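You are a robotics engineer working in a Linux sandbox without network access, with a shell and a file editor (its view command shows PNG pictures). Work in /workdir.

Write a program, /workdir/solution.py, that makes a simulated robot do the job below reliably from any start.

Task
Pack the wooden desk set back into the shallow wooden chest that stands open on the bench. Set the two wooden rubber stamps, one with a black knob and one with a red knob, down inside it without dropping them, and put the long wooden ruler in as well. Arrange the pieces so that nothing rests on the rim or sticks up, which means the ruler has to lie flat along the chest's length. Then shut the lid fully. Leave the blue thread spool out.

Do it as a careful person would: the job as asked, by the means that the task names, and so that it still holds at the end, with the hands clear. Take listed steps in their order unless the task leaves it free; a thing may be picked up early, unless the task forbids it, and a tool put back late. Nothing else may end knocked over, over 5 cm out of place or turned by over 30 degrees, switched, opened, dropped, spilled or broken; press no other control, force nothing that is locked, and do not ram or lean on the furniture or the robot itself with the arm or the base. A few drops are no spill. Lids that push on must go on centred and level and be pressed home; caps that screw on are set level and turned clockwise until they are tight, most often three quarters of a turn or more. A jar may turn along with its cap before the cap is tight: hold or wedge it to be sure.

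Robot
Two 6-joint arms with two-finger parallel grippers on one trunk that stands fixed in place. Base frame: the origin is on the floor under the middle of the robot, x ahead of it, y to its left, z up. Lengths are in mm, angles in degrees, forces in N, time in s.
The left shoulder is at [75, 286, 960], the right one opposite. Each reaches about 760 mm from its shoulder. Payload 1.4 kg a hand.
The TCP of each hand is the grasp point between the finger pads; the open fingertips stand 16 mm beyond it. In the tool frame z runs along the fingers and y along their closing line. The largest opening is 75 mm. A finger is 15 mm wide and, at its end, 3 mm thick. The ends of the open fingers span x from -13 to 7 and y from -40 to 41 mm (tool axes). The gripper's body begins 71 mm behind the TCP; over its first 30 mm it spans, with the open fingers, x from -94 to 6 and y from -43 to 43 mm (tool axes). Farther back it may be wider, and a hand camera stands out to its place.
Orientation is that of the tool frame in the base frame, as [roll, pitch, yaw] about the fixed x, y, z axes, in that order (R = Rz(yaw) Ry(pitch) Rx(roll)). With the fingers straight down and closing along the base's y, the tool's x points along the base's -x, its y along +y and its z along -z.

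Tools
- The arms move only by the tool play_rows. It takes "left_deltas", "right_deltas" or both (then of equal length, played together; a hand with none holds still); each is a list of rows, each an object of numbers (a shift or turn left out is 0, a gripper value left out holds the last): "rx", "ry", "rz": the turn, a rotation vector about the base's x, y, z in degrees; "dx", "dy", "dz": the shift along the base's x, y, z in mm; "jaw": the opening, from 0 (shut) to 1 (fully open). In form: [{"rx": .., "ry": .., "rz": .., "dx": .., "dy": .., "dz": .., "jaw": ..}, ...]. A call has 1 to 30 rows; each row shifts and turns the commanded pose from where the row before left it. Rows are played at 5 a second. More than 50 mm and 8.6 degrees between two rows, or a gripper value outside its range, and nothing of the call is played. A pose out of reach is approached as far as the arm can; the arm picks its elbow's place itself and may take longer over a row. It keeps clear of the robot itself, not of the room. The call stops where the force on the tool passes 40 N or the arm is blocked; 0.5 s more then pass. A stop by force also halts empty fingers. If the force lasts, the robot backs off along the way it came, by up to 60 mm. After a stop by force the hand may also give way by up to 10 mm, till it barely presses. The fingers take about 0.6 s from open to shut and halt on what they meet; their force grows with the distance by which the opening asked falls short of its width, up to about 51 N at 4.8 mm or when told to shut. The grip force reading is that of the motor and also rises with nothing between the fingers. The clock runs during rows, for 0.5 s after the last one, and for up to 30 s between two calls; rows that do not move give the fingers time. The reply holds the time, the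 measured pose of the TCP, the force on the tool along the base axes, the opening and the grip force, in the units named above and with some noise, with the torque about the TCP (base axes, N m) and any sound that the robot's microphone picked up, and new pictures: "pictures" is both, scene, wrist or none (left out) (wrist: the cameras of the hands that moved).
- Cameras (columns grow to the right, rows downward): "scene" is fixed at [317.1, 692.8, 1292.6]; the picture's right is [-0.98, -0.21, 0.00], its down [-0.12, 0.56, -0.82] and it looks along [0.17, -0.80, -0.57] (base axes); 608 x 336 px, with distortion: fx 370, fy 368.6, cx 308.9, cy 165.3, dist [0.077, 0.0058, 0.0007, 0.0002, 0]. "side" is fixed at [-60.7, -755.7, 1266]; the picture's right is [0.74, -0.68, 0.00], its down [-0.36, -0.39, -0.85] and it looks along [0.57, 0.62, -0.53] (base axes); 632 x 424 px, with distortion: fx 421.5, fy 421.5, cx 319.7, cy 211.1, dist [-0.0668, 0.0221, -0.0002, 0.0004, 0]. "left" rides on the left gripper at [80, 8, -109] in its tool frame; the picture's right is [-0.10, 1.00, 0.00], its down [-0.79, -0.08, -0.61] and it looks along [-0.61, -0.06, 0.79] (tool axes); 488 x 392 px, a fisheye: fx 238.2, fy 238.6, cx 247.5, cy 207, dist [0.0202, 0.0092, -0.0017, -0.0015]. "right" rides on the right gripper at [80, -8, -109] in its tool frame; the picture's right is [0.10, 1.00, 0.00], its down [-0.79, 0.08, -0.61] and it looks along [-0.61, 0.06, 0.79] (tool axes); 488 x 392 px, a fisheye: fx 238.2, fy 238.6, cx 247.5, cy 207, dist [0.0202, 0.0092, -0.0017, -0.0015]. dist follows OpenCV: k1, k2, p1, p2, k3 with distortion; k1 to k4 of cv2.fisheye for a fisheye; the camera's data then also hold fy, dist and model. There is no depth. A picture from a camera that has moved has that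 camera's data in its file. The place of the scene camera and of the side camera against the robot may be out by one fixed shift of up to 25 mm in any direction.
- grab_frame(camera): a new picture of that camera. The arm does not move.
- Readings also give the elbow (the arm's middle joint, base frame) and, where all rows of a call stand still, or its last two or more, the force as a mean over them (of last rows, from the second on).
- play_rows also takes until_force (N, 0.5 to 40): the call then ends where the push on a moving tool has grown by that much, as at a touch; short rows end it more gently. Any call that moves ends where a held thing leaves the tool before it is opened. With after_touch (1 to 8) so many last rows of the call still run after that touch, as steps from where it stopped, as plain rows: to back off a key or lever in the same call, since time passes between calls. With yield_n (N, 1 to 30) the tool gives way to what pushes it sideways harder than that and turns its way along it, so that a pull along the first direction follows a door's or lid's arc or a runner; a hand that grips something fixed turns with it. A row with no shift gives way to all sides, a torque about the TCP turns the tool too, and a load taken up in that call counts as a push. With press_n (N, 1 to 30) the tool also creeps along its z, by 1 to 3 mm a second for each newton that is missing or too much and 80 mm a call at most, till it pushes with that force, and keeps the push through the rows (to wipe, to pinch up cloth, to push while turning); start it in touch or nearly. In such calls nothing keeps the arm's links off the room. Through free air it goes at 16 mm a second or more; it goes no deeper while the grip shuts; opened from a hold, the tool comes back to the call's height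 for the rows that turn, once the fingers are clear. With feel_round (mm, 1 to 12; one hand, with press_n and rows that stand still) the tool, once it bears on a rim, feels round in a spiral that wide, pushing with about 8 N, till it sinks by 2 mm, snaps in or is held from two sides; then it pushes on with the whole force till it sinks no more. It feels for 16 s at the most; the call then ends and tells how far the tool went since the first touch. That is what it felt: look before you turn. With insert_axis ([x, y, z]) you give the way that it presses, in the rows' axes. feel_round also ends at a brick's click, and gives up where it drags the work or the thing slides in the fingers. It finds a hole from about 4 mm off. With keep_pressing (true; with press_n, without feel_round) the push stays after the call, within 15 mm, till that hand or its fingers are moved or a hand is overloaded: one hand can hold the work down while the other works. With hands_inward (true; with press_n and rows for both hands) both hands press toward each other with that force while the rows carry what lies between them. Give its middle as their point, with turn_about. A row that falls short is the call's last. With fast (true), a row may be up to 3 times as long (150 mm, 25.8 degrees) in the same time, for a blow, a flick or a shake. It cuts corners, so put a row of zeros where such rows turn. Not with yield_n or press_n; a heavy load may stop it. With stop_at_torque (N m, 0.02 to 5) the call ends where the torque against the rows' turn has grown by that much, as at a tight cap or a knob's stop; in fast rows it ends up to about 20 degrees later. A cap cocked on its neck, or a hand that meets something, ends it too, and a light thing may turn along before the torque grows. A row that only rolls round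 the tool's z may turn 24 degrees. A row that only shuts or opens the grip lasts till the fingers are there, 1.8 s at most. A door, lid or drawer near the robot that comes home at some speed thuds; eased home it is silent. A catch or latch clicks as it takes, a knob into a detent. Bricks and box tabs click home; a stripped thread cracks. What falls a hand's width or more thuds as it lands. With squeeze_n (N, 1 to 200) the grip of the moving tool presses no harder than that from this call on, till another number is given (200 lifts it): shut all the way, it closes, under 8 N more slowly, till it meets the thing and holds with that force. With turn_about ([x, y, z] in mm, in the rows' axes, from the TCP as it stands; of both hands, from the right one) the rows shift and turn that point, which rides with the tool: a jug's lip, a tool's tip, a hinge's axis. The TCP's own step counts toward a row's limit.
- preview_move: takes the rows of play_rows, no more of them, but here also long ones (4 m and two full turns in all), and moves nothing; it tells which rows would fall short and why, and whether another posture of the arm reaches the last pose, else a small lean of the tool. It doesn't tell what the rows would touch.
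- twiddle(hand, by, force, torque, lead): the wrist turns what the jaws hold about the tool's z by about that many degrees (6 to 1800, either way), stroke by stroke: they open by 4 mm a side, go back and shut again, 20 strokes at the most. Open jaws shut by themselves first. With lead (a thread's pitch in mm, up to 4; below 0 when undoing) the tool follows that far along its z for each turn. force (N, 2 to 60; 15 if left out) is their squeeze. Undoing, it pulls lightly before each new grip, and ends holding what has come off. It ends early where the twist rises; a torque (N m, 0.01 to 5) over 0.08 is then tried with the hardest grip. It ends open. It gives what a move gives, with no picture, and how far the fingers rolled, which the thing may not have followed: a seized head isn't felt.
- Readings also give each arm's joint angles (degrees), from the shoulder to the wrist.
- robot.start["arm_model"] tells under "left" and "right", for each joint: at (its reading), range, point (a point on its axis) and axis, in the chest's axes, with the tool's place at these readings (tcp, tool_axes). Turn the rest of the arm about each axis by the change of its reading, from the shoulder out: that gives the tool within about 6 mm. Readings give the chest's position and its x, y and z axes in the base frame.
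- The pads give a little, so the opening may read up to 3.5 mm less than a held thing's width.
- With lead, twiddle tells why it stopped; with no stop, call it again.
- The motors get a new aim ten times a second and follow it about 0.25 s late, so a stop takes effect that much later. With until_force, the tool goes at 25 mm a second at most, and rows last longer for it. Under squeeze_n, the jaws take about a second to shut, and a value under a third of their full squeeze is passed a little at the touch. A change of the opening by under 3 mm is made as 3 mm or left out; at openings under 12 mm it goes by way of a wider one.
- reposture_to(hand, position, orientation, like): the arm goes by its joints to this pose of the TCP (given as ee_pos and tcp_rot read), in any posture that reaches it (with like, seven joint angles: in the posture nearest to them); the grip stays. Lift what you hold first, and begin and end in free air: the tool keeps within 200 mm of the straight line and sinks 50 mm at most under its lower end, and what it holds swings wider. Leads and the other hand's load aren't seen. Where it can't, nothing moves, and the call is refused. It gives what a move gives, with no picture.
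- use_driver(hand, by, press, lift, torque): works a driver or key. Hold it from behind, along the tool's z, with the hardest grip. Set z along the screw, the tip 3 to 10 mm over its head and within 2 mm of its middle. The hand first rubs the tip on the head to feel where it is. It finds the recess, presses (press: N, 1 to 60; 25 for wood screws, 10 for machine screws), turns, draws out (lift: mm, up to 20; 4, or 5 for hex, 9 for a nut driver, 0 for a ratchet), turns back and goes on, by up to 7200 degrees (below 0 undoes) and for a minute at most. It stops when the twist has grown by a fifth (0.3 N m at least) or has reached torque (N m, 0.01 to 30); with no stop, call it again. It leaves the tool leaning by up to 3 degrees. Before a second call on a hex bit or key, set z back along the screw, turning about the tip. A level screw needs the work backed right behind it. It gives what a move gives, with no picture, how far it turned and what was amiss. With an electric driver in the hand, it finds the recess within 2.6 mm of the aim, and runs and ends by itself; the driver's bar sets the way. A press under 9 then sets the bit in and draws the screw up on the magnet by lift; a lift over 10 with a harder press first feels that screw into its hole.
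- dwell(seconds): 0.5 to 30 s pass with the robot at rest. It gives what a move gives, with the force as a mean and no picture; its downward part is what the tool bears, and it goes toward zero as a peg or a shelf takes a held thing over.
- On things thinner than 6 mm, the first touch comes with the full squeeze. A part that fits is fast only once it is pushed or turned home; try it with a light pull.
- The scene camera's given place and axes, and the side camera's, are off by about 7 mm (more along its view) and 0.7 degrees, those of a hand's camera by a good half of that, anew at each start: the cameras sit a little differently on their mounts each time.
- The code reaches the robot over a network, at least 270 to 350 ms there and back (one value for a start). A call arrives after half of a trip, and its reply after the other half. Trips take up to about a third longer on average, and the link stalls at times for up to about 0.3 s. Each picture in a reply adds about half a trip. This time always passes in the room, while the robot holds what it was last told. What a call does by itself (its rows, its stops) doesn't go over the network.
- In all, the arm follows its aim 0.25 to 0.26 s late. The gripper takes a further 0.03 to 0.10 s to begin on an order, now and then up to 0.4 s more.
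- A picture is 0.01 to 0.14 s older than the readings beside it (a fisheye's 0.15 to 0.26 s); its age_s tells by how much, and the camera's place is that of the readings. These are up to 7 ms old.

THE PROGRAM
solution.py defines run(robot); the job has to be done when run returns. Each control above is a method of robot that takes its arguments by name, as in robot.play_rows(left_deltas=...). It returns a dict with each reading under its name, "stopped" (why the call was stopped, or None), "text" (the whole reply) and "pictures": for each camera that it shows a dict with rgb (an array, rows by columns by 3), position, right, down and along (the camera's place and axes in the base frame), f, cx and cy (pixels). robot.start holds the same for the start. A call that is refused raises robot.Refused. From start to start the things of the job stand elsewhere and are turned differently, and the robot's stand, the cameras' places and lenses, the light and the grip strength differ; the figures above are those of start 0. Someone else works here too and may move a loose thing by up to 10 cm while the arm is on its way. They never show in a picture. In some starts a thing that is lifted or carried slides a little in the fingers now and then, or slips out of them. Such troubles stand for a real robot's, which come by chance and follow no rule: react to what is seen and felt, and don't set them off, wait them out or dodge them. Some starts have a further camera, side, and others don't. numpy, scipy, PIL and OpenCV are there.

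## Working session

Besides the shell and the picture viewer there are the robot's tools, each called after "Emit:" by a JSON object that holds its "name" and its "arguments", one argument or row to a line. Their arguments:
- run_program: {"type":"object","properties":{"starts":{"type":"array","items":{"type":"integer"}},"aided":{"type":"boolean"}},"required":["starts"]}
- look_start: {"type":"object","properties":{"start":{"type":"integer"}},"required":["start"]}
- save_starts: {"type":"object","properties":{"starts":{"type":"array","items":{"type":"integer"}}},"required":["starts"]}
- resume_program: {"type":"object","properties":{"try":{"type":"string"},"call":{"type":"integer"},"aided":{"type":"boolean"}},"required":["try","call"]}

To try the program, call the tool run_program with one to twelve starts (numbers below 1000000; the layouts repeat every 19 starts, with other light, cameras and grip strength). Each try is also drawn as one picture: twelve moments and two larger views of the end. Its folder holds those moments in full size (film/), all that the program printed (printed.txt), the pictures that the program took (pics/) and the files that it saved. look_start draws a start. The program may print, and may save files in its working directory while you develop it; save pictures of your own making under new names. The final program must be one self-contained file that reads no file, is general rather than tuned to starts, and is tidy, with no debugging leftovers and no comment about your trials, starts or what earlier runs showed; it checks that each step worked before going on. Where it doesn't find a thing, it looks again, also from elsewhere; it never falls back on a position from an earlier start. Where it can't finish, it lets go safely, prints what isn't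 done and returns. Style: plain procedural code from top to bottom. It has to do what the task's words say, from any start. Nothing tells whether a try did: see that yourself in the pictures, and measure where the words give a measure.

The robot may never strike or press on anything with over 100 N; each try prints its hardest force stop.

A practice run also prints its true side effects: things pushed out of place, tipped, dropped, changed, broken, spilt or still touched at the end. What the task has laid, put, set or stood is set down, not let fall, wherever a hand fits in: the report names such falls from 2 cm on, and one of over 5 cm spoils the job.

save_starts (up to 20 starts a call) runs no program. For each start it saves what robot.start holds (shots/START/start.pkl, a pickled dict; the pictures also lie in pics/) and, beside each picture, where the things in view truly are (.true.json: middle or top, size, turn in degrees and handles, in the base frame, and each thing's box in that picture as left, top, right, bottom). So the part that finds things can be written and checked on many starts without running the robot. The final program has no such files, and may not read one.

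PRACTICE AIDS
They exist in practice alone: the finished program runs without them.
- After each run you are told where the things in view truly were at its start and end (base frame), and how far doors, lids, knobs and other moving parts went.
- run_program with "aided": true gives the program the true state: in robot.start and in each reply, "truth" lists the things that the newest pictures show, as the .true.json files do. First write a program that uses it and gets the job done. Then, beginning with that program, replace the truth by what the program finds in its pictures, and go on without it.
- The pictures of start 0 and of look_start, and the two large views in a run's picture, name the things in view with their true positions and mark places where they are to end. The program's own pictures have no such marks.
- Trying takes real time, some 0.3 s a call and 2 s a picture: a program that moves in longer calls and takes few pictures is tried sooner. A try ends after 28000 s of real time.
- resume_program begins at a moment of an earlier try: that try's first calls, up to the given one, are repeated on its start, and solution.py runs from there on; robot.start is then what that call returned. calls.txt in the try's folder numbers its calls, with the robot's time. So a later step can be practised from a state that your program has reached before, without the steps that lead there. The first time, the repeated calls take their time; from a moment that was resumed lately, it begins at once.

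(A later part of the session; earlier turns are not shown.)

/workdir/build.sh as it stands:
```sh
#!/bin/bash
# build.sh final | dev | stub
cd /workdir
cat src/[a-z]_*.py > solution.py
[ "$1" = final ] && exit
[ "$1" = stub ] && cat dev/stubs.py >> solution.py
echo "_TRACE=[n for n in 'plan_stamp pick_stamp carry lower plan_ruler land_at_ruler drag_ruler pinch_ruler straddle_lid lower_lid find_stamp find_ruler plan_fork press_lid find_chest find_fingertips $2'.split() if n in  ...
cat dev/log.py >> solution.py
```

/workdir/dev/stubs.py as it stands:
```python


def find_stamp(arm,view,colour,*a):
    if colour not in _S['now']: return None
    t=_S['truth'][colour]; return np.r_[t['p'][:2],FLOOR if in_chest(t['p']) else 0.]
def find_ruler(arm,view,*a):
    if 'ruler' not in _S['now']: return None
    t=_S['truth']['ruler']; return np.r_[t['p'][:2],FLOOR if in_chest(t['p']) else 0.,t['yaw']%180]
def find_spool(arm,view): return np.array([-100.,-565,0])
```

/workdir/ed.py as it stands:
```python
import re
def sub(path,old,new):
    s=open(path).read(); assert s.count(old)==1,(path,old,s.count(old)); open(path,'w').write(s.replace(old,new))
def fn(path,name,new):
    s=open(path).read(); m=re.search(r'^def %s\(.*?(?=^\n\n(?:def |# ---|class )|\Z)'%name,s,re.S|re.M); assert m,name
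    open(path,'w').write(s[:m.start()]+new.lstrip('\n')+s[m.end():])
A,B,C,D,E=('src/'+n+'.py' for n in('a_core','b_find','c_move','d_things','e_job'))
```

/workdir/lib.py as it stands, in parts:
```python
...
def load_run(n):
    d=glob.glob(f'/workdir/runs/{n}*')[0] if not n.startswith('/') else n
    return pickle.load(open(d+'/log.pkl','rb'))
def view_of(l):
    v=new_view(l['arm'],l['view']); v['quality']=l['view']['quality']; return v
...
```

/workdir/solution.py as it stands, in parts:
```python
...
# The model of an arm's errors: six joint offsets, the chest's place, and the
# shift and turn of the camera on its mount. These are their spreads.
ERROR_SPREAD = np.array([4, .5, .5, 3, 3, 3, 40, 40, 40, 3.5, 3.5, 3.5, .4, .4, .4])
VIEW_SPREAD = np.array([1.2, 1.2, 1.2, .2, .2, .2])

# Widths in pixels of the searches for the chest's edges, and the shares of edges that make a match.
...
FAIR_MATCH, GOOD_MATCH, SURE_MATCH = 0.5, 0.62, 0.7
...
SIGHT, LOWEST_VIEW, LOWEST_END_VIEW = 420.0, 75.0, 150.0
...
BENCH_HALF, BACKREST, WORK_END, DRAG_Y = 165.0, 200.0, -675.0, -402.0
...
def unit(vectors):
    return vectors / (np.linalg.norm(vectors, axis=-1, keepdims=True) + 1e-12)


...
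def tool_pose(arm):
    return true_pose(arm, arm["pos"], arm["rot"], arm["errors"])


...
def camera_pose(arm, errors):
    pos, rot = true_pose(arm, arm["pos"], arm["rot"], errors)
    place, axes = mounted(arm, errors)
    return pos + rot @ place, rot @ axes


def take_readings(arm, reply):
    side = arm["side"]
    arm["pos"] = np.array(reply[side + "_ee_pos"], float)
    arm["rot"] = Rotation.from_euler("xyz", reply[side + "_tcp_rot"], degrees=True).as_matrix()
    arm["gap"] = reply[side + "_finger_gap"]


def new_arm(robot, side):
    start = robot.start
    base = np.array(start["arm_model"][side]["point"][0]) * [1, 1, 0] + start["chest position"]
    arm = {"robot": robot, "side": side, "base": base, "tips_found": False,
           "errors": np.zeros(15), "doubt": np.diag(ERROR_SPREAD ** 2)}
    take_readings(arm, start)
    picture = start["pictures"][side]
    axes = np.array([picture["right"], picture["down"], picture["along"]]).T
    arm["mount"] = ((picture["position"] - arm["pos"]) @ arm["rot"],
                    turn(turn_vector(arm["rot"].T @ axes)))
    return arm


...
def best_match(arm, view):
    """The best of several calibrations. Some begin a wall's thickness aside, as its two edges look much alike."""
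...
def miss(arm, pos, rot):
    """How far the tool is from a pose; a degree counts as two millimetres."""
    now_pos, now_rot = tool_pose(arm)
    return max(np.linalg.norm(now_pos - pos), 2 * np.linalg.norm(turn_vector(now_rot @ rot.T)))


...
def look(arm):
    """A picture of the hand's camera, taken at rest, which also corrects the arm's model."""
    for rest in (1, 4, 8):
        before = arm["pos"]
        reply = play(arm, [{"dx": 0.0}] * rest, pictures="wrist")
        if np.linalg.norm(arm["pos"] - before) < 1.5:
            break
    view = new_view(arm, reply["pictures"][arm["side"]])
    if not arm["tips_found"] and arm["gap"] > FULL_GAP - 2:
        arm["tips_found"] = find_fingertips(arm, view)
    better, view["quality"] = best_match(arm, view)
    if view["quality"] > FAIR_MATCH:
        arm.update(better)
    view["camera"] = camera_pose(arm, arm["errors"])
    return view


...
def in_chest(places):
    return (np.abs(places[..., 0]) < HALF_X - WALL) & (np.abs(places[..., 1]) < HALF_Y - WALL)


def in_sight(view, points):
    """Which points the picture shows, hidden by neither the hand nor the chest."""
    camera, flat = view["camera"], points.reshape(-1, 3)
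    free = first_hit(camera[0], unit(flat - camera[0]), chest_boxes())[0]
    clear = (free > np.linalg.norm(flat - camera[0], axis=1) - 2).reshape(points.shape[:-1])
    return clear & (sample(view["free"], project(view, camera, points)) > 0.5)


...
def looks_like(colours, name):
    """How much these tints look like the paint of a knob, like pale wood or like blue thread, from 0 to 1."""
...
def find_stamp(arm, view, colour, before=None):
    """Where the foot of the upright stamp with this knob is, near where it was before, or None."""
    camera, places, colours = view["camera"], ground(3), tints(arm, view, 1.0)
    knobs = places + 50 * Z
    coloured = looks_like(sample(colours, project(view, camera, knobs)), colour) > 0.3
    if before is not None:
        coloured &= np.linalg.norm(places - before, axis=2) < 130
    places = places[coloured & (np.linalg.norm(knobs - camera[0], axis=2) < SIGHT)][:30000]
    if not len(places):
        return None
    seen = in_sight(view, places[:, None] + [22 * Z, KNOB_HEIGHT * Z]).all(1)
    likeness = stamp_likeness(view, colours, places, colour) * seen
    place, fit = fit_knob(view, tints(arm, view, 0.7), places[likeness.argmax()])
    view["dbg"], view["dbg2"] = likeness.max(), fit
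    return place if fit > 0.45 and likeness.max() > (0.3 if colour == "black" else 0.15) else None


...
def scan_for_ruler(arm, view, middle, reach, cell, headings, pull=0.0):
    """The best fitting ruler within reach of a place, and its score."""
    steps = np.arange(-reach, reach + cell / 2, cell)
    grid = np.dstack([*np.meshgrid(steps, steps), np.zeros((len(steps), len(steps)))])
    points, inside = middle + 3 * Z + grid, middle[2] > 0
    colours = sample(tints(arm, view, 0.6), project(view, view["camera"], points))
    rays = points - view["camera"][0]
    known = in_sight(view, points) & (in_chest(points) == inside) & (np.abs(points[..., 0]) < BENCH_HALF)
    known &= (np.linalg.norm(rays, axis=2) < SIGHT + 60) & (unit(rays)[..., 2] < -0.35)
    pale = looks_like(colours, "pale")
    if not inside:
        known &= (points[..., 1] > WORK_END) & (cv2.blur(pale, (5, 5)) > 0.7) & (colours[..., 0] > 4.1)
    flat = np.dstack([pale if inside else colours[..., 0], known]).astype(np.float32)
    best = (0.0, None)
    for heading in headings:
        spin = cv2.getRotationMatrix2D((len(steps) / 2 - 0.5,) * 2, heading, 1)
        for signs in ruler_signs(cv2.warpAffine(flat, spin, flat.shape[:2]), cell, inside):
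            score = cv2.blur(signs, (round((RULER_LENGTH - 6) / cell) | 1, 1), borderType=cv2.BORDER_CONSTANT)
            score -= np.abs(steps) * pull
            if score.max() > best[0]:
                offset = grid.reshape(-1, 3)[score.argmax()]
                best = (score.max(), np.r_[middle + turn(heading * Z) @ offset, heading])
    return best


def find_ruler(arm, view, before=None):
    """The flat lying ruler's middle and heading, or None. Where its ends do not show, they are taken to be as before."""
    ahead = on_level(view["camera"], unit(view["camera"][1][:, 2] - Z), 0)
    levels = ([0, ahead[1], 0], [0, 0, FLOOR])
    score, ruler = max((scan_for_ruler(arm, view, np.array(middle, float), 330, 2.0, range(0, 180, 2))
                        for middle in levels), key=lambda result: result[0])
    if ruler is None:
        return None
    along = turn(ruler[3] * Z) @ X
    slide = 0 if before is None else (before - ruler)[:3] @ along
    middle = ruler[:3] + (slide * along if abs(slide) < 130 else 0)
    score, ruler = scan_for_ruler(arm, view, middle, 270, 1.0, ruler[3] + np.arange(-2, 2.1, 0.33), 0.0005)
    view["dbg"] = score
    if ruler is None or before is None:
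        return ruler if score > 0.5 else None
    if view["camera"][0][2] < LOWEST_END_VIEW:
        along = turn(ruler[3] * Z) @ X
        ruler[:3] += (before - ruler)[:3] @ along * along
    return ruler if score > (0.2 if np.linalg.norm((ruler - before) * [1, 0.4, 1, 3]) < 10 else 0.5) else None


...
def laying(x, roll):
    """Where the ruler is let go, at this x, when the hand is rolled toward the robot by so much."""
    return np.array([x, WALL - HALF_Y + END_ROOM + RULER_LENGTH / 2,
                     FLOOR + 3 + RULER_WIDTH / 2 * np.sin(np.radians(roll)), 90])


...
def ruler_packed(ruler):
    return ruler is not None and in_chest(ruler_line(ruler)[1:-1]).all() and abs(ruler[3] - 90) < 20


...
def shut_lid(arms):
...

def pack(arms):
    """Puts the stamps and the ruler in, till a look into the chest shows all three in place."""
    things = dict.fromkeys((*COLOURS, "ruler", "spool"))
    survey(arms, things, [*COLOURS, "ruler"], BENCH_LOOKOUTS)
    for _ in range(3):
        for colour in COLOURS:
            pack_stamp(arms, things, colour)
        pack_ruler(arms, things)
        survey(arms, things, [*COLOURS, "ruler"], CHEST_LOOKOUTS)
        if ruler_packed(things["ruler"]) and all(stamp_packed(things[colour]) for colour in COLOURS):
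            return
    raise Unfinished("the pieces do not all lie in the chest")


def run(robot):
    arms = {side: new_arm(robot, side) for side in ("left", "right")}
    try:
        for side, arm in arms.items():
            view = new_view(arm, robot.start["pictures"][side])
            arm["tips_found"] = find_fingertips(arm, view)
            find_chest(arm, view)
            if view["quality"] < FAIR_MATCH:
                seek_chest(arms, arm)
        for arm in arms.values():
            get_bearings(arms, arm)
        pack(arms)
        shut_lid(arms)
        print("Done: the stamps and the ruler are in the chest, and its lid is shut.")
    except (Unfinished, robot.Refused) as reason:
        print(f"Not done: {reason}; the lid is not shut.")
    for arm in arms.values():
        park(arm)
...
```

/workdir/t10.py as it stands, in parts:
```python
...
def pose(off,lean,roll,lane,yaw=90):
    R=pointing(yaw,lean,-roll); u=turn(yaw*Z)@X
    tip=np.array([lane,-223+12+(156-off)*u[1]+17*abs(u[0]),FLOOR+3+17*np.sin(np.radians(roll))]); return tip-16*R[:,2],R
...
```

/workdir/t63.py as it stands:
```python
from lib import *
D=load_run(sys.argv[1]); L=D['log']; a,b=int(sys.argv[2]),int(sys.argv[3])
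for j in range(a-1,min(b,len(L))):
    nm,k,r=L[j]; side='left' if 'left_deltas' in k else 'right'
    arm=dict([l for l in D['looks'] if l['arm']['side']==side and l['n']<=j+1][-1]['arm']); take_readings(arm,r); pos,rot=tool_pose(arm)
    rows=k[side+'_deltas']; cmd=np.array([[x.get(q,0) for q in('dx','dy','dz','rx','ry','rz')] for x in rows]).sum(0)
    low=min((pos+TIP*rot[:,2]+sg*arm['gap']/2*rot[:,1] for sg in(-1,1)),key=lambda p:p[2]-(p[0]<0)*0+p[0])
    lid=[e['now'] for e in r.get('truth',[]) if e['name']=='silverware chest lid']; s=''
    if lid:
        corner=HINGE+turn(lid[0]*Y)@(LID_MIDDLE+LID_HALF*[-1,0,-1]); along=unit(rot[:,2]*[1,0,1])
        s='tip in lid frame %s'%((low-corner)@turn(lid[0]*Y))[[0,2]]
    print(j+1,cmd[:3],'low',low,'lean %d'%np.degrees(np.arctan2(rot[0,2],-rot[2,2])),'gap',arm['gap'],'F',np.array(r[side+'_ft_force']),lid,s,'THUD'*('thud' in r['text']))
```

```bash
cd /workdir && cat > /tmp/e.py <<'EOF'
from ed import *
sub(A,'''# shift and turn of the camera on its mount. These are their spreads.
ERROR_SPREAD = np.array([4, .5, .5, 3, 3, 3, 40, 40, 40, 3.5, 3.5, 3.5, .4, .4, .4])
VIEW_SPREAD = np.array([1.2, 1.2, 1.2, .2, .2, .2])
''','''# shift and turn of the camera on its mount. These are their spreads, how they
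# drift over a move of 300 mm, and the spread of one view's camera pose.
ERROR_SPREAD = np.array([4, .5, .5, 3, 3, 3, 40, 40, 40, 3.5, 3.5, 3.5, .4, .4, .4])
DRIFT = np.array([.3] * 6 + [0] * 9)
VIEW_SPREAD = np.array([1.2, 1.2, 1.2, .2, .2, .2])
''')
sub(A,'''    take_readings(arm, start)
    picture''','''    take_readings(arm, start)
    arm["last_look"] = tool_pose(arm)
    picture''')
sub(C,'''    better, view["quality"] = best_match(arm, view)
    if view["quality"] > FAIR_MATCH:
        arm.update(better)
    view["camera"] = camera_pose(arm, arm["errors"])
''','''    arm["doubt"] = arm["doubt"] + np.diag(DRIFT ** 2) * miss(arm, *arm["last_look"]) / 300
    better, view["quality"] = best_match(arm, view)
    if view["quality"] > FAIR_MATCH:
        arm.update(better)
    view["camera"], arm["last_look"] = camera_pose(arm, arm["errors"]), tool_pose(arm)
''')
sub(D,'''    view["dbg"], view["dbg2"] = likeness.max(), fit
    return place if fit > 0.45 and likeness.max() > (0.3 if colour == "black" else 0.15) else None
''','''    view["dbg"], view["dbg2"] = likeness.max(), fit  # DBG
    if before is not None and np.linalg.norm(place - before) < 12:
        return place if fit > 0.38 and likeness.max() > 0.1 else None
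    return place if fit > 0.45 and likeness.max() > (0.3 if colour == "black" else 0.15) else None
''')
sub(D,'''    view["dbg"] = score
''','''    view["dbg"] = score  # DBG
''')
sub(D,'''    known = in_sight(view, points) & (in_chest(points) == inside) & (np.abs(points[..., 0]) < BENCH_HALF)
    known &= (np.linalg.norm(rays, axis=2) < SIGHT + 60) & (unit(rays)[..., 2] < -0.35)
    pale = looks_like(colours, "pale")
    if not inside:
        known &= (points[..., 1] > WORK_END) & (cv2.blur(pale, (5, 5)) > 0.7) & (colours[..., 0] > 4.1)
    flat = np.dstack([pale if inside else colours[..., 0], known]).astype(np.float32)
''','''    known = in_sight(view, points) & (np.linalg.norm(rays, axis=2) < SIGHT + 60) & (unit(rays)[..., 2] < -0.35)
    pale, floor = looks_like(colours, "pale"), in_chest(points)
    if inside:
        layers = [pale * floor, known | ~floor]
    else:
        bench = ~floor & (np.abs(points[..., 0]) < BENCH_HALF) & (points[..., 1] > WORK_END)
        layers = [colours[..., 0], known & bench & (cv2.blur(pale, (5, 5)) > 0.7) & (colours[..., 0] > 4.1)]
    flat = np.dstack(layers).astype(np.float32)
''')
sub(E,'''    arms = {side: new_arm(robot, side) for side in ("left", "right")}
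    try:''','''    arms = {side: new_arm(robot, side) for side in ("left", "right")}
    left_to_do = "packing the chest and shutting its lid"
    try:''')
sub(E,'''        pack(arms)
        shut_lid(arms)''','''        pack(arms)
        left_to_do = "shutting the lid"
        shut_lid(arms)''')
sub(E,'''print(f"Not done: {reason}; the lid is not shut.")''','''print(f"Not done: {left_to_do} ({reason}).")''')
sub('build.sh','[ "$1" = final ] && exit','[ "$1" = final ] && sed -i "/# DBG/d" solution.py && exit')
EOF
python /tmp/e.py && cat > t85.py <<'EOF'
# ruler finder on looks with the ruler in the chest
from lib import *
import os
from multiprocessing import Pool
def f(d):
    D=load_run(d); s=''
    for i,l in enumerate(D['looks']):
        t=l['truth'].get('ruler')
        if t is None or not 10<t['foot']<15 or l['caller']=='line_up': continue
        v=view_of(l); r=find_ruler(l['arm'],v,laying(t['p'][0]-4,20)); sc=v.get('dbg',0); r2=find_ruler(l['arm'],v); sc2=v.get('dbg',0)
        e=lambda r:'None' if r is None else '(%d,%d,%d)%s'%(*(r[:2]-t['p'][:2]),r[3]-t['yaw']%180,'' if ruler_packed(r) else 'NOT')
        s+=' %d%s:%.1f%s/%s'%(i,l['caller'][5],sc,e(r),e(r2))
    return os.path.basename(d)[9:]+s
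ds=[d for pre in sys.argv[1:] for d in sorted(glob.glob(f'/workdir/runs/{pre}*')) if os.path.exists(d+'/log.pkl')]
with Pool(2) as p:
    for s in p.imap(f,ds): print(s,flush=True)
EOF
OMP_NUM_THREADS=1 python t85.py 026 028
```

```text
125 46b:0.7(0,5,0)/(0,-13,0) 47a:1.2(4,-1,0)/(5,-9,0) 48a:1.4(-2,0,0)/(-2,1,0)
129 20b:1.4(0,1,0)/(1,1,0) 21a:1.3(4,3,0)/(3,5,0)
134 32b:0.7(1,-5,0)/(1,-24,0) 33a:1.4(2,0,0)/(2,0,0) 34a:1.4(-1,0,-1)/(-1,1,-1)
139 26b:1.4(1,0,0)/(0,-1,0) 27a:1.4(2,-1,0)/(2,0,0)
144 28b:0.7(-2,1,0)/(-2,-16,0) 29a:1.4(4,2,0)/(4,2,0) 30a:1.4(-1,0,0)/(0,1,0)
148 20b:1.4(0,0,0)/(0,1,0) 21a:1.3(4,3,0)/(3,4,0)
153 31b:0.8(2,0,-1)/(3,0,0) 32a:1.4(2,0,0)/(1,0,0) 33a:1.4(0,0,-1)/(0,1,-1)
163 31b:0.7(-1,3,0)/(0,-15,0) 32a:1.4(5,3,0)/(4,1,0) 33a:1.4(0,0,0)/(0,0,0)
154 36b:0.8(0,-2,0)/(0,-7,0) 37a:1.4(1,0,0)/(2,-1,0) 38a:1.4(0,0,0)/(0,0,0)
158 23b:1.4(2,4,0)/(1,5,0) 24a:1.3(3,2,0)/(3,3,0)
165 27b:1.0(1,0,0)/(2,1,0) 28a:1.4(2,0,0)/(2,0,0)
167 20b:1.4(1,2,0)/(1,2,0) 21a:1.3(5,3,0)/(4,5,0)
172 28b:0.8(1,-3,-2)/(1,-1,-2) 29_:0.0None/None 30b:0.1None/None 31a:0.3None/None 32a:1.4(0,3,0)/(0,4,0) 33a:1.4(0,2,0)/(0,3,0) 34a:1.4(0,0,-1)/(0,0,-1)
174 27b:0.8(2,-4,0)/(0,1,0) 28a:1.4(3,0,0)/(3,0,0) 29a:1.4(0,0,0)/(0,2,0)
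176 20b:1.4(2,0,0)/(2,0,0) 21a:1.3(3,3,0)/(3,3,0)
182 33b:0.8(-1,10,-1)/(-1,-7,-1) 34a:1.4(3,6,-1)/(4,6,-1) 35a:1.4(0,1,-1)/(0,1,-1)
```

```bash
cd /workdir && python t63.py 028_start167 124 134; python t63.py 028_start172 198 207; python t63.py 028_start174 180 186; python t63.py 028_start165 173 179
```

```text
124 [0 0 0] low [-111.7  151.3  133.6] lean 44 gap 59.6 F [ 0.1 -0.3  0.2] [13.2] tip in lid frame [ 20.  -14.3] 
125 [ -6.8  -1.2 -23.6] low [-117.8  150.5  109.1] lean 44 gap 59.6 F [-1.3 -0.3  2.3] [7.7] tip in lid frame [ 17.1 -15.1] 
126 [0 0 0] low [-118.   150.6  109.2] lean 44 gap 59.6 F [ 0.5  0.7 -0.4] [7.7] tip in lid frame [ 16.9 -15.1] 
127 [0 0 0] low [-119.8  151.2  108.1] lean 44 gap 62.8 F [-0.1 -0.6  0.2] [7.4] tip in lid frame [ 15.2 -15. ] 
128 [ -3.9  -1.  -15. ] low [-123.2  149.9   92.6] lean 44 gap 62.8 F [-1.   0.5 -3. ] [3.7] tip in lid frame [ 12.4 -14.2] 
129 [0 0 0] low [-123.1  148.6   91.9] lean 45 gap 62.8 F [-0.3  1.   0.6] [3.6] tip in lid frame [ 12.5 -14.3] 
130 [-5.1  1.3 -0.9] low [-125.2  149.4   92.7] lean 45 gap 62.8 F [ 1.1  0.2 -0.8] [3.4] tip in lid frame [ 10.3 -12.8] 
131 [-40.2   0.3  -8.7] low [-156.   142.2   88.4] lean 47 gap 62.6 F [ 1.6 -0.5  0.6] [-0.0] tip in lid frame [-20.7  -1.5] THUD
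132 [-1.1  0.  -0.2] low [-157.5  143.1   88.7] lean 47 gap 62.6 F [0.9 0.5 0.8] [-0.0] tip in lid frame [-22.2  -1.2] 
133 [17.1  0.2  7.9] low [-155.   149.7   97.2] lean 33 gap 62.6 F [-1.6  1.8 -2.2] [-0.0] tip in lid frame [-19.7   7.3] 
134 [35.5  6.2 58. ] low [-125.5  155.3  159.6] lean 19 gap 62.6 F [-1.3 -0.9 -2.8] [-0.0] tip in lid frame [ 9.8 69.7] 
198 [ -5.3  -1.5 -19.8] low [-116.8   70.7  111.8] lean 45 gap 59.6 F [-1.6  0.6  0.6] [7.8] tip in lid frame [ 17.8 -12.7] 
199 [0 0 0] low [-116.8   70.7  111.8] lean 45 gap 59.6 F [-1.2  1.6  1. ] [7.8] tip in lid frame [ 17.8 -12.7] 
200 [0 0 0] low [-117.9   70.7  110.3] lean 45 gap 62.9 F [-1.2  2.   0.7] [7.3] tip in lid frame [ 16.8 -12.2] 
201 [ -5.8  -0.8 -17.6] low [-121.3   69.9   94. ] lean 45 gap 62.9 F [-0.7  2.  -0.1] [3.7] tip in lid frame [ 14.2 -12.6] 
202 [0 0 0] low [-121.3   69.8   94. ] lean 45 gap 62.9 F [-0.4 -0.1  0. ] [3.7] tip in lid frame [ 14.2 -12.6] 
203 [-6.7  0.1 -3.3] low [-124.    69.4   92.5] lean 45 gap 62.9 F [ 0.3  0.2 -1.4] [2.9] tip in lid frame [ 11.4 -10.6] 
204 [-40.7  -1.1 -10.8] low [-150.9   65.    90.1] lean 48 gap 62.7 F [0.9 0.3 1.3] [-0.0] tip in lid frame [-15.6   0.2] 
205 [-2.1 -0.1 -0.6] low [-153.7   65.2   89.6] lean 48 gap 62.7 F [ 1.1  0.8 -0.7] [-0.0] tip in lid frame [-18.4  -0.3] 
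206 [20.8 -0.1  7.3] low [-152.2   69.5   96.6] lean 32 gap 62.7 F [-0.9  1.  -4.1] [-0.0] tip in lid frame [-16.9   6.7] 
207 [35.9  4.5 58.5] low [-125.3   71.9  158.8] lean 19 gap 62.7 F [-1.6  0.4 -3.2] [-0.0] tip in lid frame [10.  68.9] 
180 [0 0 0] low [-116.8   70.   110.6] lean 45 gap 59.9 F [-0.5  1.   1.2] [8.6] tip in lid frame [ 18.1 -17.5] 
181 [ -5.8  -0.1 -16.7] low [-122.9   70.8   93.6] lean 45 gap 59.9 F [-1.7  2.5  2. ] [4.4] tip in lid frame [ 12.8 -16.2] 
182 [0 0 0] low [-122.7   70.8   93.7] lean 45 gap 59.9 F [-1.5  1.8  0.1] [4.4] tip in lid frame [ 13.  -16.1] 
183 [-5.5 -0.6 -2.8] low [-126.6   70.4   92.9] lean 45 gap 59.9 F [-0.2 -0.4 -0.8] [3.5] tip in lid frame [  8.9 -13.2] 
184 [-40.8  -0.6 -10.3] low [-157.    65.9   89.5] lean 47 gap 62.8 F [1.2 0.6 1.5] [-0.0] tip in lid frame [-21.7  -0.4] THUD
185 [-1.1 -0.  -0.3] low [-157.4   65.4   89.5] lean 47 gap 62.8 F [0.1 0.1 1.7] [-0.0] tip in lid frame [-22.1  -0.4] 
186 [20.8 -0.6  7. ] low [-156.    72.2   94.2] lean 33 gap 62.8 F [-0.8  0.  -2.2] [-0.0] tip in lid frame [-20.7   4.3] 
173 [0 0 0] low [-116.8  109.7  111.6] lean 45 gap 60.1 F [-0.4  0.6  1.4] [8.6] tip in lid frame [ 18.  -16.5] 
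174 [ -5.7   0.2 -17.8] low [-120.   109.6   96.1] lean 45 gap 60.1 F [-0.7  0.4  1.9] [5.1] tip in lid frame [ 15.7 -16.7] 
175 [0 0 0] low [-120.   109.6   96.1] lean 45 gap 60.1 F [-0.4  0.8  0.6] [5.1] tip in lid frame [ 15.7 -16.7] 
176 [-7.9  0.2 -5.4] low [-125.5  109.5   91.7] lean 45 gap 60.1 F [ 0.7 -0.2 -0.6] [3.4] tip in lid frame [ 10.1 -13.8] 
177 [-40.1  -0.1 -10. ] low [-155.3  105.7   88.7] lean 47 gap 59.8 F [ 1.3 -0.3  2.1] [-0.0] tip in lid frame [-20.   -1.2] 
178 [-2.1 -0.  -0.5] low [-158.2  106.6   87.5] lean 47 gap 59.8 F [ 0.4 -0.9  1.5] [-0.0] tip in lid frame [-22.9  -2.4] 
179 [18.7  0.1  8.1] low [-156.2  112.    93.8] lean 33 gap 59.8 F [-0.4 -0.2 -2. ] [-0.0] tip in lid frame [-20.9   3.9] 
```

```bash
cd /workdir && ./build.sh dev && python -c "import ast;ast.parse(open('solution.py').read())" && echo ok
```

```text
ok
```

Emit:
{"name": "run_program", "arguments": {
  "starts": [191,201,207,204,200,197,199,202],
  "aided": true
}}

```text
start 191: the program ran to its end; ended at 453 s after 202 calls; force stops 0; side effects: none; picture: runs/029_start191/film.png
truly, at the start (base frame, mm): rubber stamp middle [440.0, -140.0, 492.0], turned -90.0 degrees; silverware chest top [540.0, 185.0, 468.0], turned -90.0 degrees; rubber stamp middle [440.0, -260.0, 492.0], turned -90.0 degrees; ruler middle [540.0, -240.0, 456.0], turned -90.0 degrees; silverware chest lid middle [693.0, 185.0, 681.0], turned to 92.0 degrees (shut 0.0, open 92.0)
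truly, at the end (base frame, mm): rubber stamp middle [598.0, 115.0, 504.0], turned -73.0 degrees; silverware chest top [540.0, 185.0, 468.0], turned -90.0 degrees; rubber stamp middle [593.0, 258.0, 504.0], turned -58.0 degrees; ruler middle [516.0, 131.0, 468.0], turned -88.0 degrees; silverware chest lid middle [540.0, 185.0, 555.0], turned to -0.0 degrees (shut 0.0, open 92.0)
truly, parts that move: silverware chest lid turns from 0 (shut) to 92 (open) degrees: 92 at the start, -0 to 92 on the way, -0 at the end; box corner sash lock turns from 0 (shut) to 80 (open) degrees: -0 at the start, -0 to -0 on the way, -0 at the end
Done: the stamps and the ruler are in the chest, and its lid is shut.
t 452.6 calls 202 looks 35 ['[194 430.2] HEARD heard: thud']

start 201: the program ran to its end; ended at 578 s after 239 calls; force stops 0; side effects: none; picture: runs/029_start201/film.png
truly, at the start (base frame, mm): rubber stamp middle [440.0, -140.0, 492.0], turned -90.0 degrees; silverware chest top [540.0, 185.0, 468.0], turned -90.0 degrees; rubber stamp middle [440.0, -260.0, 492.0], turned -90.0 degrees; ruler middle [540.0, -240.0, 456.0], turned -90.0 degrees; silverware chest lid middle [693.0, 185.0, 681.0], turned to 92.0 degrees (shut 0.0, open 92.0)
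truly, at the end (base frame, mm): rubber stamp middle [601.0, 114.0, 504.0], turned -75.0 degrees; silverware chest top [540.0, 185.0, 468.0], turned -90.0 degrees; rubber stamp middle [593.0, 254.0, 504.0], turned -46.0 degrees; ruler middle [503.0, 119.0, 468.0], turned -87.0 degrees; silverware chest lid middle [540.0, 185.0, 555.0], turned to -0.0 degrees (shut 0.0, open 92.0)
truly, parts that move: silverware chest lid turns from 0 (shut) to 92 (open) degrees: 92 at the start, -0 to 92 on the way, -0 at the end; box corner sash lock turns from 0 (shut) to 80 (open) degrees: -0 at the start, -0 to -0 on the way, -0 at the end
Done: the stamps and the ruler are in the chest, and its lid is shut.
t 578.0 calls 239 looks 40 ['[110 258.6] MOVED ruler [   0. -425.] [ -23. -418.] -95.0', '[138 329.2] MOVED ruler [ -39. -414.] [ -21. -409.] -104.0']

start 207: the program ran to its end; ended at 521 s after 221 calls; force stops 0; side effects: none; picture: runs/029_start207/film.png
truly, at the start (base frame, mm): rubber stamp middle [440.0, -140.0, 492.0], turned -90.0 degrees; silverware chest top [540.0, 185.0, 468.0], turned -90.0 degrees; rubber stamp middle [440.0, -260.0, 492.0], turned -90.0 degrees; ruler middle [540.0, -240.0, 456.0], turned -90.0 degrees; silverware chest lid middle [693.0, 185.0, 681.0], turned to 92.0 degrees (shut 0.0, open 92.0)
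truly, at the end (base frame, mm): rubber stamp middle [597.0, 255.0, 504.0], turned -61.0 degrees; silverware chest top [540.0, 185.0, 468.0], turned -90.0 degrees; rubber stamp middle [594.0, 345.0, 504.0], turned -20.0 degrees; ruler middle [525.0, 133.0, 468.0], turned -89.0 degrees; silverware chest lid middle [540.0, 185.0, 555.0], turned to -0.0 degrees (shut 0.0, open 92.0)
truly, parts that move: silverware chest lid turns from 0 (shut) to 92 (open) degrees: 92 at the start, -0 to 92 on the way, -0 at the end; box corner sash lock turns from 0 (shut) to 80 (open) degrees: -0 at the start, -0 to -0 on the way, -0 at the end
Done: the stamps and the ruler are in the chest, and its lid is shut.
t 521.2 calls 221 looks 38 ['[130 305.1] MOVED ruler [   0. -425.] [ -27. -419.] -91.0', '[131 307.9] MOVED ruler [ -27. -419.] [ -42. -417.] -91.0', '[213 498.0] HEARD heard: thud']

start 204: the program ran to its end; ended at 508 s after 220 calls; force stops 0; side effects: none; picture: runs/029_start204/film.png
truly, at the start (base frame, mm): rubber stamp middle [440.0, -140.0, 492.0], turned -90.0 degrees; silverware chest top [540.0, 185.0, 468.0], turned -90.0 degrees; rubber stamp middle [440.0, -260.0, 492.0], turned -90.0 degrees; ruler middle [540.0, -240.0, 456.0], turned -90.0 degrees; silverware chest lid middle [693.0, 185.0, 681.0], turned to 92.0 degrees (shut 0.0, open 92.0)
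truly, at the end (base frame, mm): rubber stamp middle [598.0, 252.0, 504.0], turned -77.0 degrees; silverware chest top [540.0, 185.0, 468.0], turned -90.0 degrees; rubber stamp middle [591.0, 345.0, 504.0], turned -52.0 degrees; ruler middle [526.0, 132.0, 468.0], turned -89.0 degrees; silverware chest lid middle [540.0, 185.0, 555.0], turned to -0.0 degrees (shut 0.0, open 92.0)
truly, parts that move: silverware chest lid turns from 0 (shut) to 92 (open) degrees: 92 at the start, -0 to 92 on the way, -0 at the end; box corner sash lock turns from 0 (shut) to 80 (open) degrees: -0 at the start, -0 to -0 on the way, -0 at the end
Done: the stamps and the ruler are in the chest, and its lid is shut.
t 508.1 calls 220 looks 38 ['[131 300.3] MOVED ruler [   0. -425.] [ -15. -421.] -91.0']

start 200: the program ran to its end; ended at 637 s after 238 calls; force stops 0; side effects: none; picture: runs/029_start200/film.png
truly, at the start (base frame, mm): rubber stamp middle [440.0, -140.0, 492.0], turned -90.0 degrees; silverware chest top [540.0, 185.0, 468.0], turned -90.0 degrees; rubber stamp middle [440.0, -260.0, 492.0], turned -90.0 degrees; ruler middle [540.0, -240.0, 456.0], turned -90.0 degrees; silverware chest lid middle [693.0, 185.0, 681.0], turned to 92.0 degrees (shut 0.0, open 92.0)
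truly, at the end (base frame, mm): rubber stamp middle [603.0, 114.0, 504.0], turned -75.0 degrees; silverware chest top [540.0, 185.0, 468.0], turned -90.0 degrees; rubber stamp middle [605.0, 254.0, 504.0], turned -45.0 degrees; ruler middle [506.0, -273.0, 456.0], turned -89.0 degrees; silverware chest lid middle [693.0, 185.0, 681.0], turned to 92.0 degrees (shut 0.0, open 92.0)
truly, parts that move: silverware chest lid turns from 0 (shut) to 92 (open) degrees: 92 at the start, 92 to 92 on the way, 92 at the end
Not done: packing the chest and shutting its lid (the ruler could not be laid in the chest).
t 636.7 calls 238 looks 51 ['[108 257.6] MOVED ruler [   0. -425.] [ -19. -401.] -90.0', '[222 593.6] MOVED ruler [ -25. -398.] [ -34. -458.] -89.0']

start 197: the program ran to its end; ended at 309 s after 145 calls; force stops 0; side effects: none; picture: runs/029_start197/film.png
truly, at the start (base frame, mm): rubber stamp middle [390.0, -240.0, 492.0], turned -90.0 degrees; silverware chest top [490.0, 85.0, 468.0], turned -90.0 degrees; rubber stamp middle [390.0, -360.0, 492.0], turned -90.0 degrees; ruler middle [490.0, -340.0, 456.0], turned -90.0 degrees; silverware chest lid middle [643.0, 85.0, 681.0], turned to 92.0 degrees (shut 0.0, open 92.0)
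truly, at the end (base frame, mm): rubber stamp middle [545.0, 12.0, 504.0], turned -66.0 degrees; silverware chest top [490.0, 85.0, 468.0], turned -90.0 degrees; rubber stamp middle [549.0, -72.0, 504.0], turned -84.0 degrees; ruler middle [464.0, 37.0, 468.0], turned -90.0 degrees; silverware chest lid middle [490.0, 85.0, 555.0], turned to -0.0 degrees (shut 0.0, open 92.0)
truly, parts that move: silverware chest lid turns from 0 (shut) to 92 (open) degrees: 92 at the start, -0 to 92 on the way, -0 at the end; box corner sash lock turns from 0 (shut) to 80 (open) degrees: -0 at the start, -0 to -0 on the way, -0 at the end
Done: the stamps and the ruler are in the chest, and its lid is shut.
t 308.4 calls 145 looks 24 []

start 199: the program ran to its end; ended at 430 s after 189 calls; force stops 0; side effects: none; picture: runs/029_start199/film.png
truly, at the start (base frame, mm): rubber stamp middle [440.0, -240.0, 492.0], turned -90.0 degrees; silverware chest top [540.0, 85.0, 468.0], turned -90.0 degrees; rubber stamp middle [440.0, -360.0, 492.0], turned -90.0 degrees; ruler middle [540.0, -340.0, 456.0], turned -90.0 degrees; silverware chest lid middle [693.0, 85.0, 681.0], turned to 92.0 degrees (shut 0.0, open 92.0)
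truly, at the end (base frame, mm): rubber stamp middle [596.0, -74.0, 504.0], turned -91.0 degrees; silverware chest top [540.0, 85.0, 468.0], turned -90.0 degrees; rubber stamp middle [599.0, 156.0, 504.0], turned -40.0 degrees; ruler middle [514.0, 35.0, 468.0], turned -89.0 degrees; silverware chest lid middle [540.0, 85.0, 555.0], turned to -0.0 degrees (shut 0.0, open 92.0)
truly, parts that move: silverware chest lid turns from 0 (shut) to 92 (open) degrees: 92 at the start, -0 to 92 on the way, -0 at the end; box corner sash lock turns from 0 (shut) to 80 (open) degrees: -0 at the start, -0 to -0 on the way, -0 at the end
Done: the stamps and the ruler are in the chest, and its lid is shut.
t 429.6 calls 189 looks 32 ['[103 234.8] MOVED ruler [   0. -425.] [ -18. -420.] -91.0']

start 202: the program ran to its end; ended at 310 s after 140 calls; force stops 0; side effects: none; picture: runs/029_start202/film.png
truly, at the start (base frame, mm): rubber stamp middle [340.0, -240.0, 492.0], turned -90.0 degrees; silverware chest top [440.0, 85.0, 468.0], turned -90.0 degrees; rubber stamp middle [340.0, -360.0, 492.0], turned -90.0 degrees; ruler middle [440.0, -340.0, 456.0], turned -90.0 degrees; silverware chest lid middle [593.0, 85.0, 681.0], turned to 92.0 degrees (shut 0.0, open 92.0)
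truly, at the end (base frame, mm): rubber stamp middle [493.0, 14.0, 504.0], turned -65.0 degrees; silverware chest top [440.0, 85.0, 468.0], turned -90.0 degrees; rubber stamp middle [491.0, -74.0, 504.0], turned -96.0 degrees; ruler middle [389.0, 37.0, 468.0], turned -91.0 degrees; silverware chest lid middle [440.0, 85.0, 555.0], turned to -0.0 degrees (shut 0.0, open 92.0)
truly, parts that move: silverware chest lid turns from 0 (shut) to 92 (open) degrees: 92 at the start, -0 to 92 on the way, -0 at the end; box corner sash lock turns from 0 (shut) to 80 (open) degrees: -0 at the start, -0 to -0 on the way, -0 at the end
Done: the stamps and the ruler are in the chest, and its lid is shut.
t 310.1 calls 140 looks 24 ['[74 170.0] MOVED ruler [  -1. -425.] [  11. -428.] -90.0', '[132 286.8] HEARD heard: thud']
```

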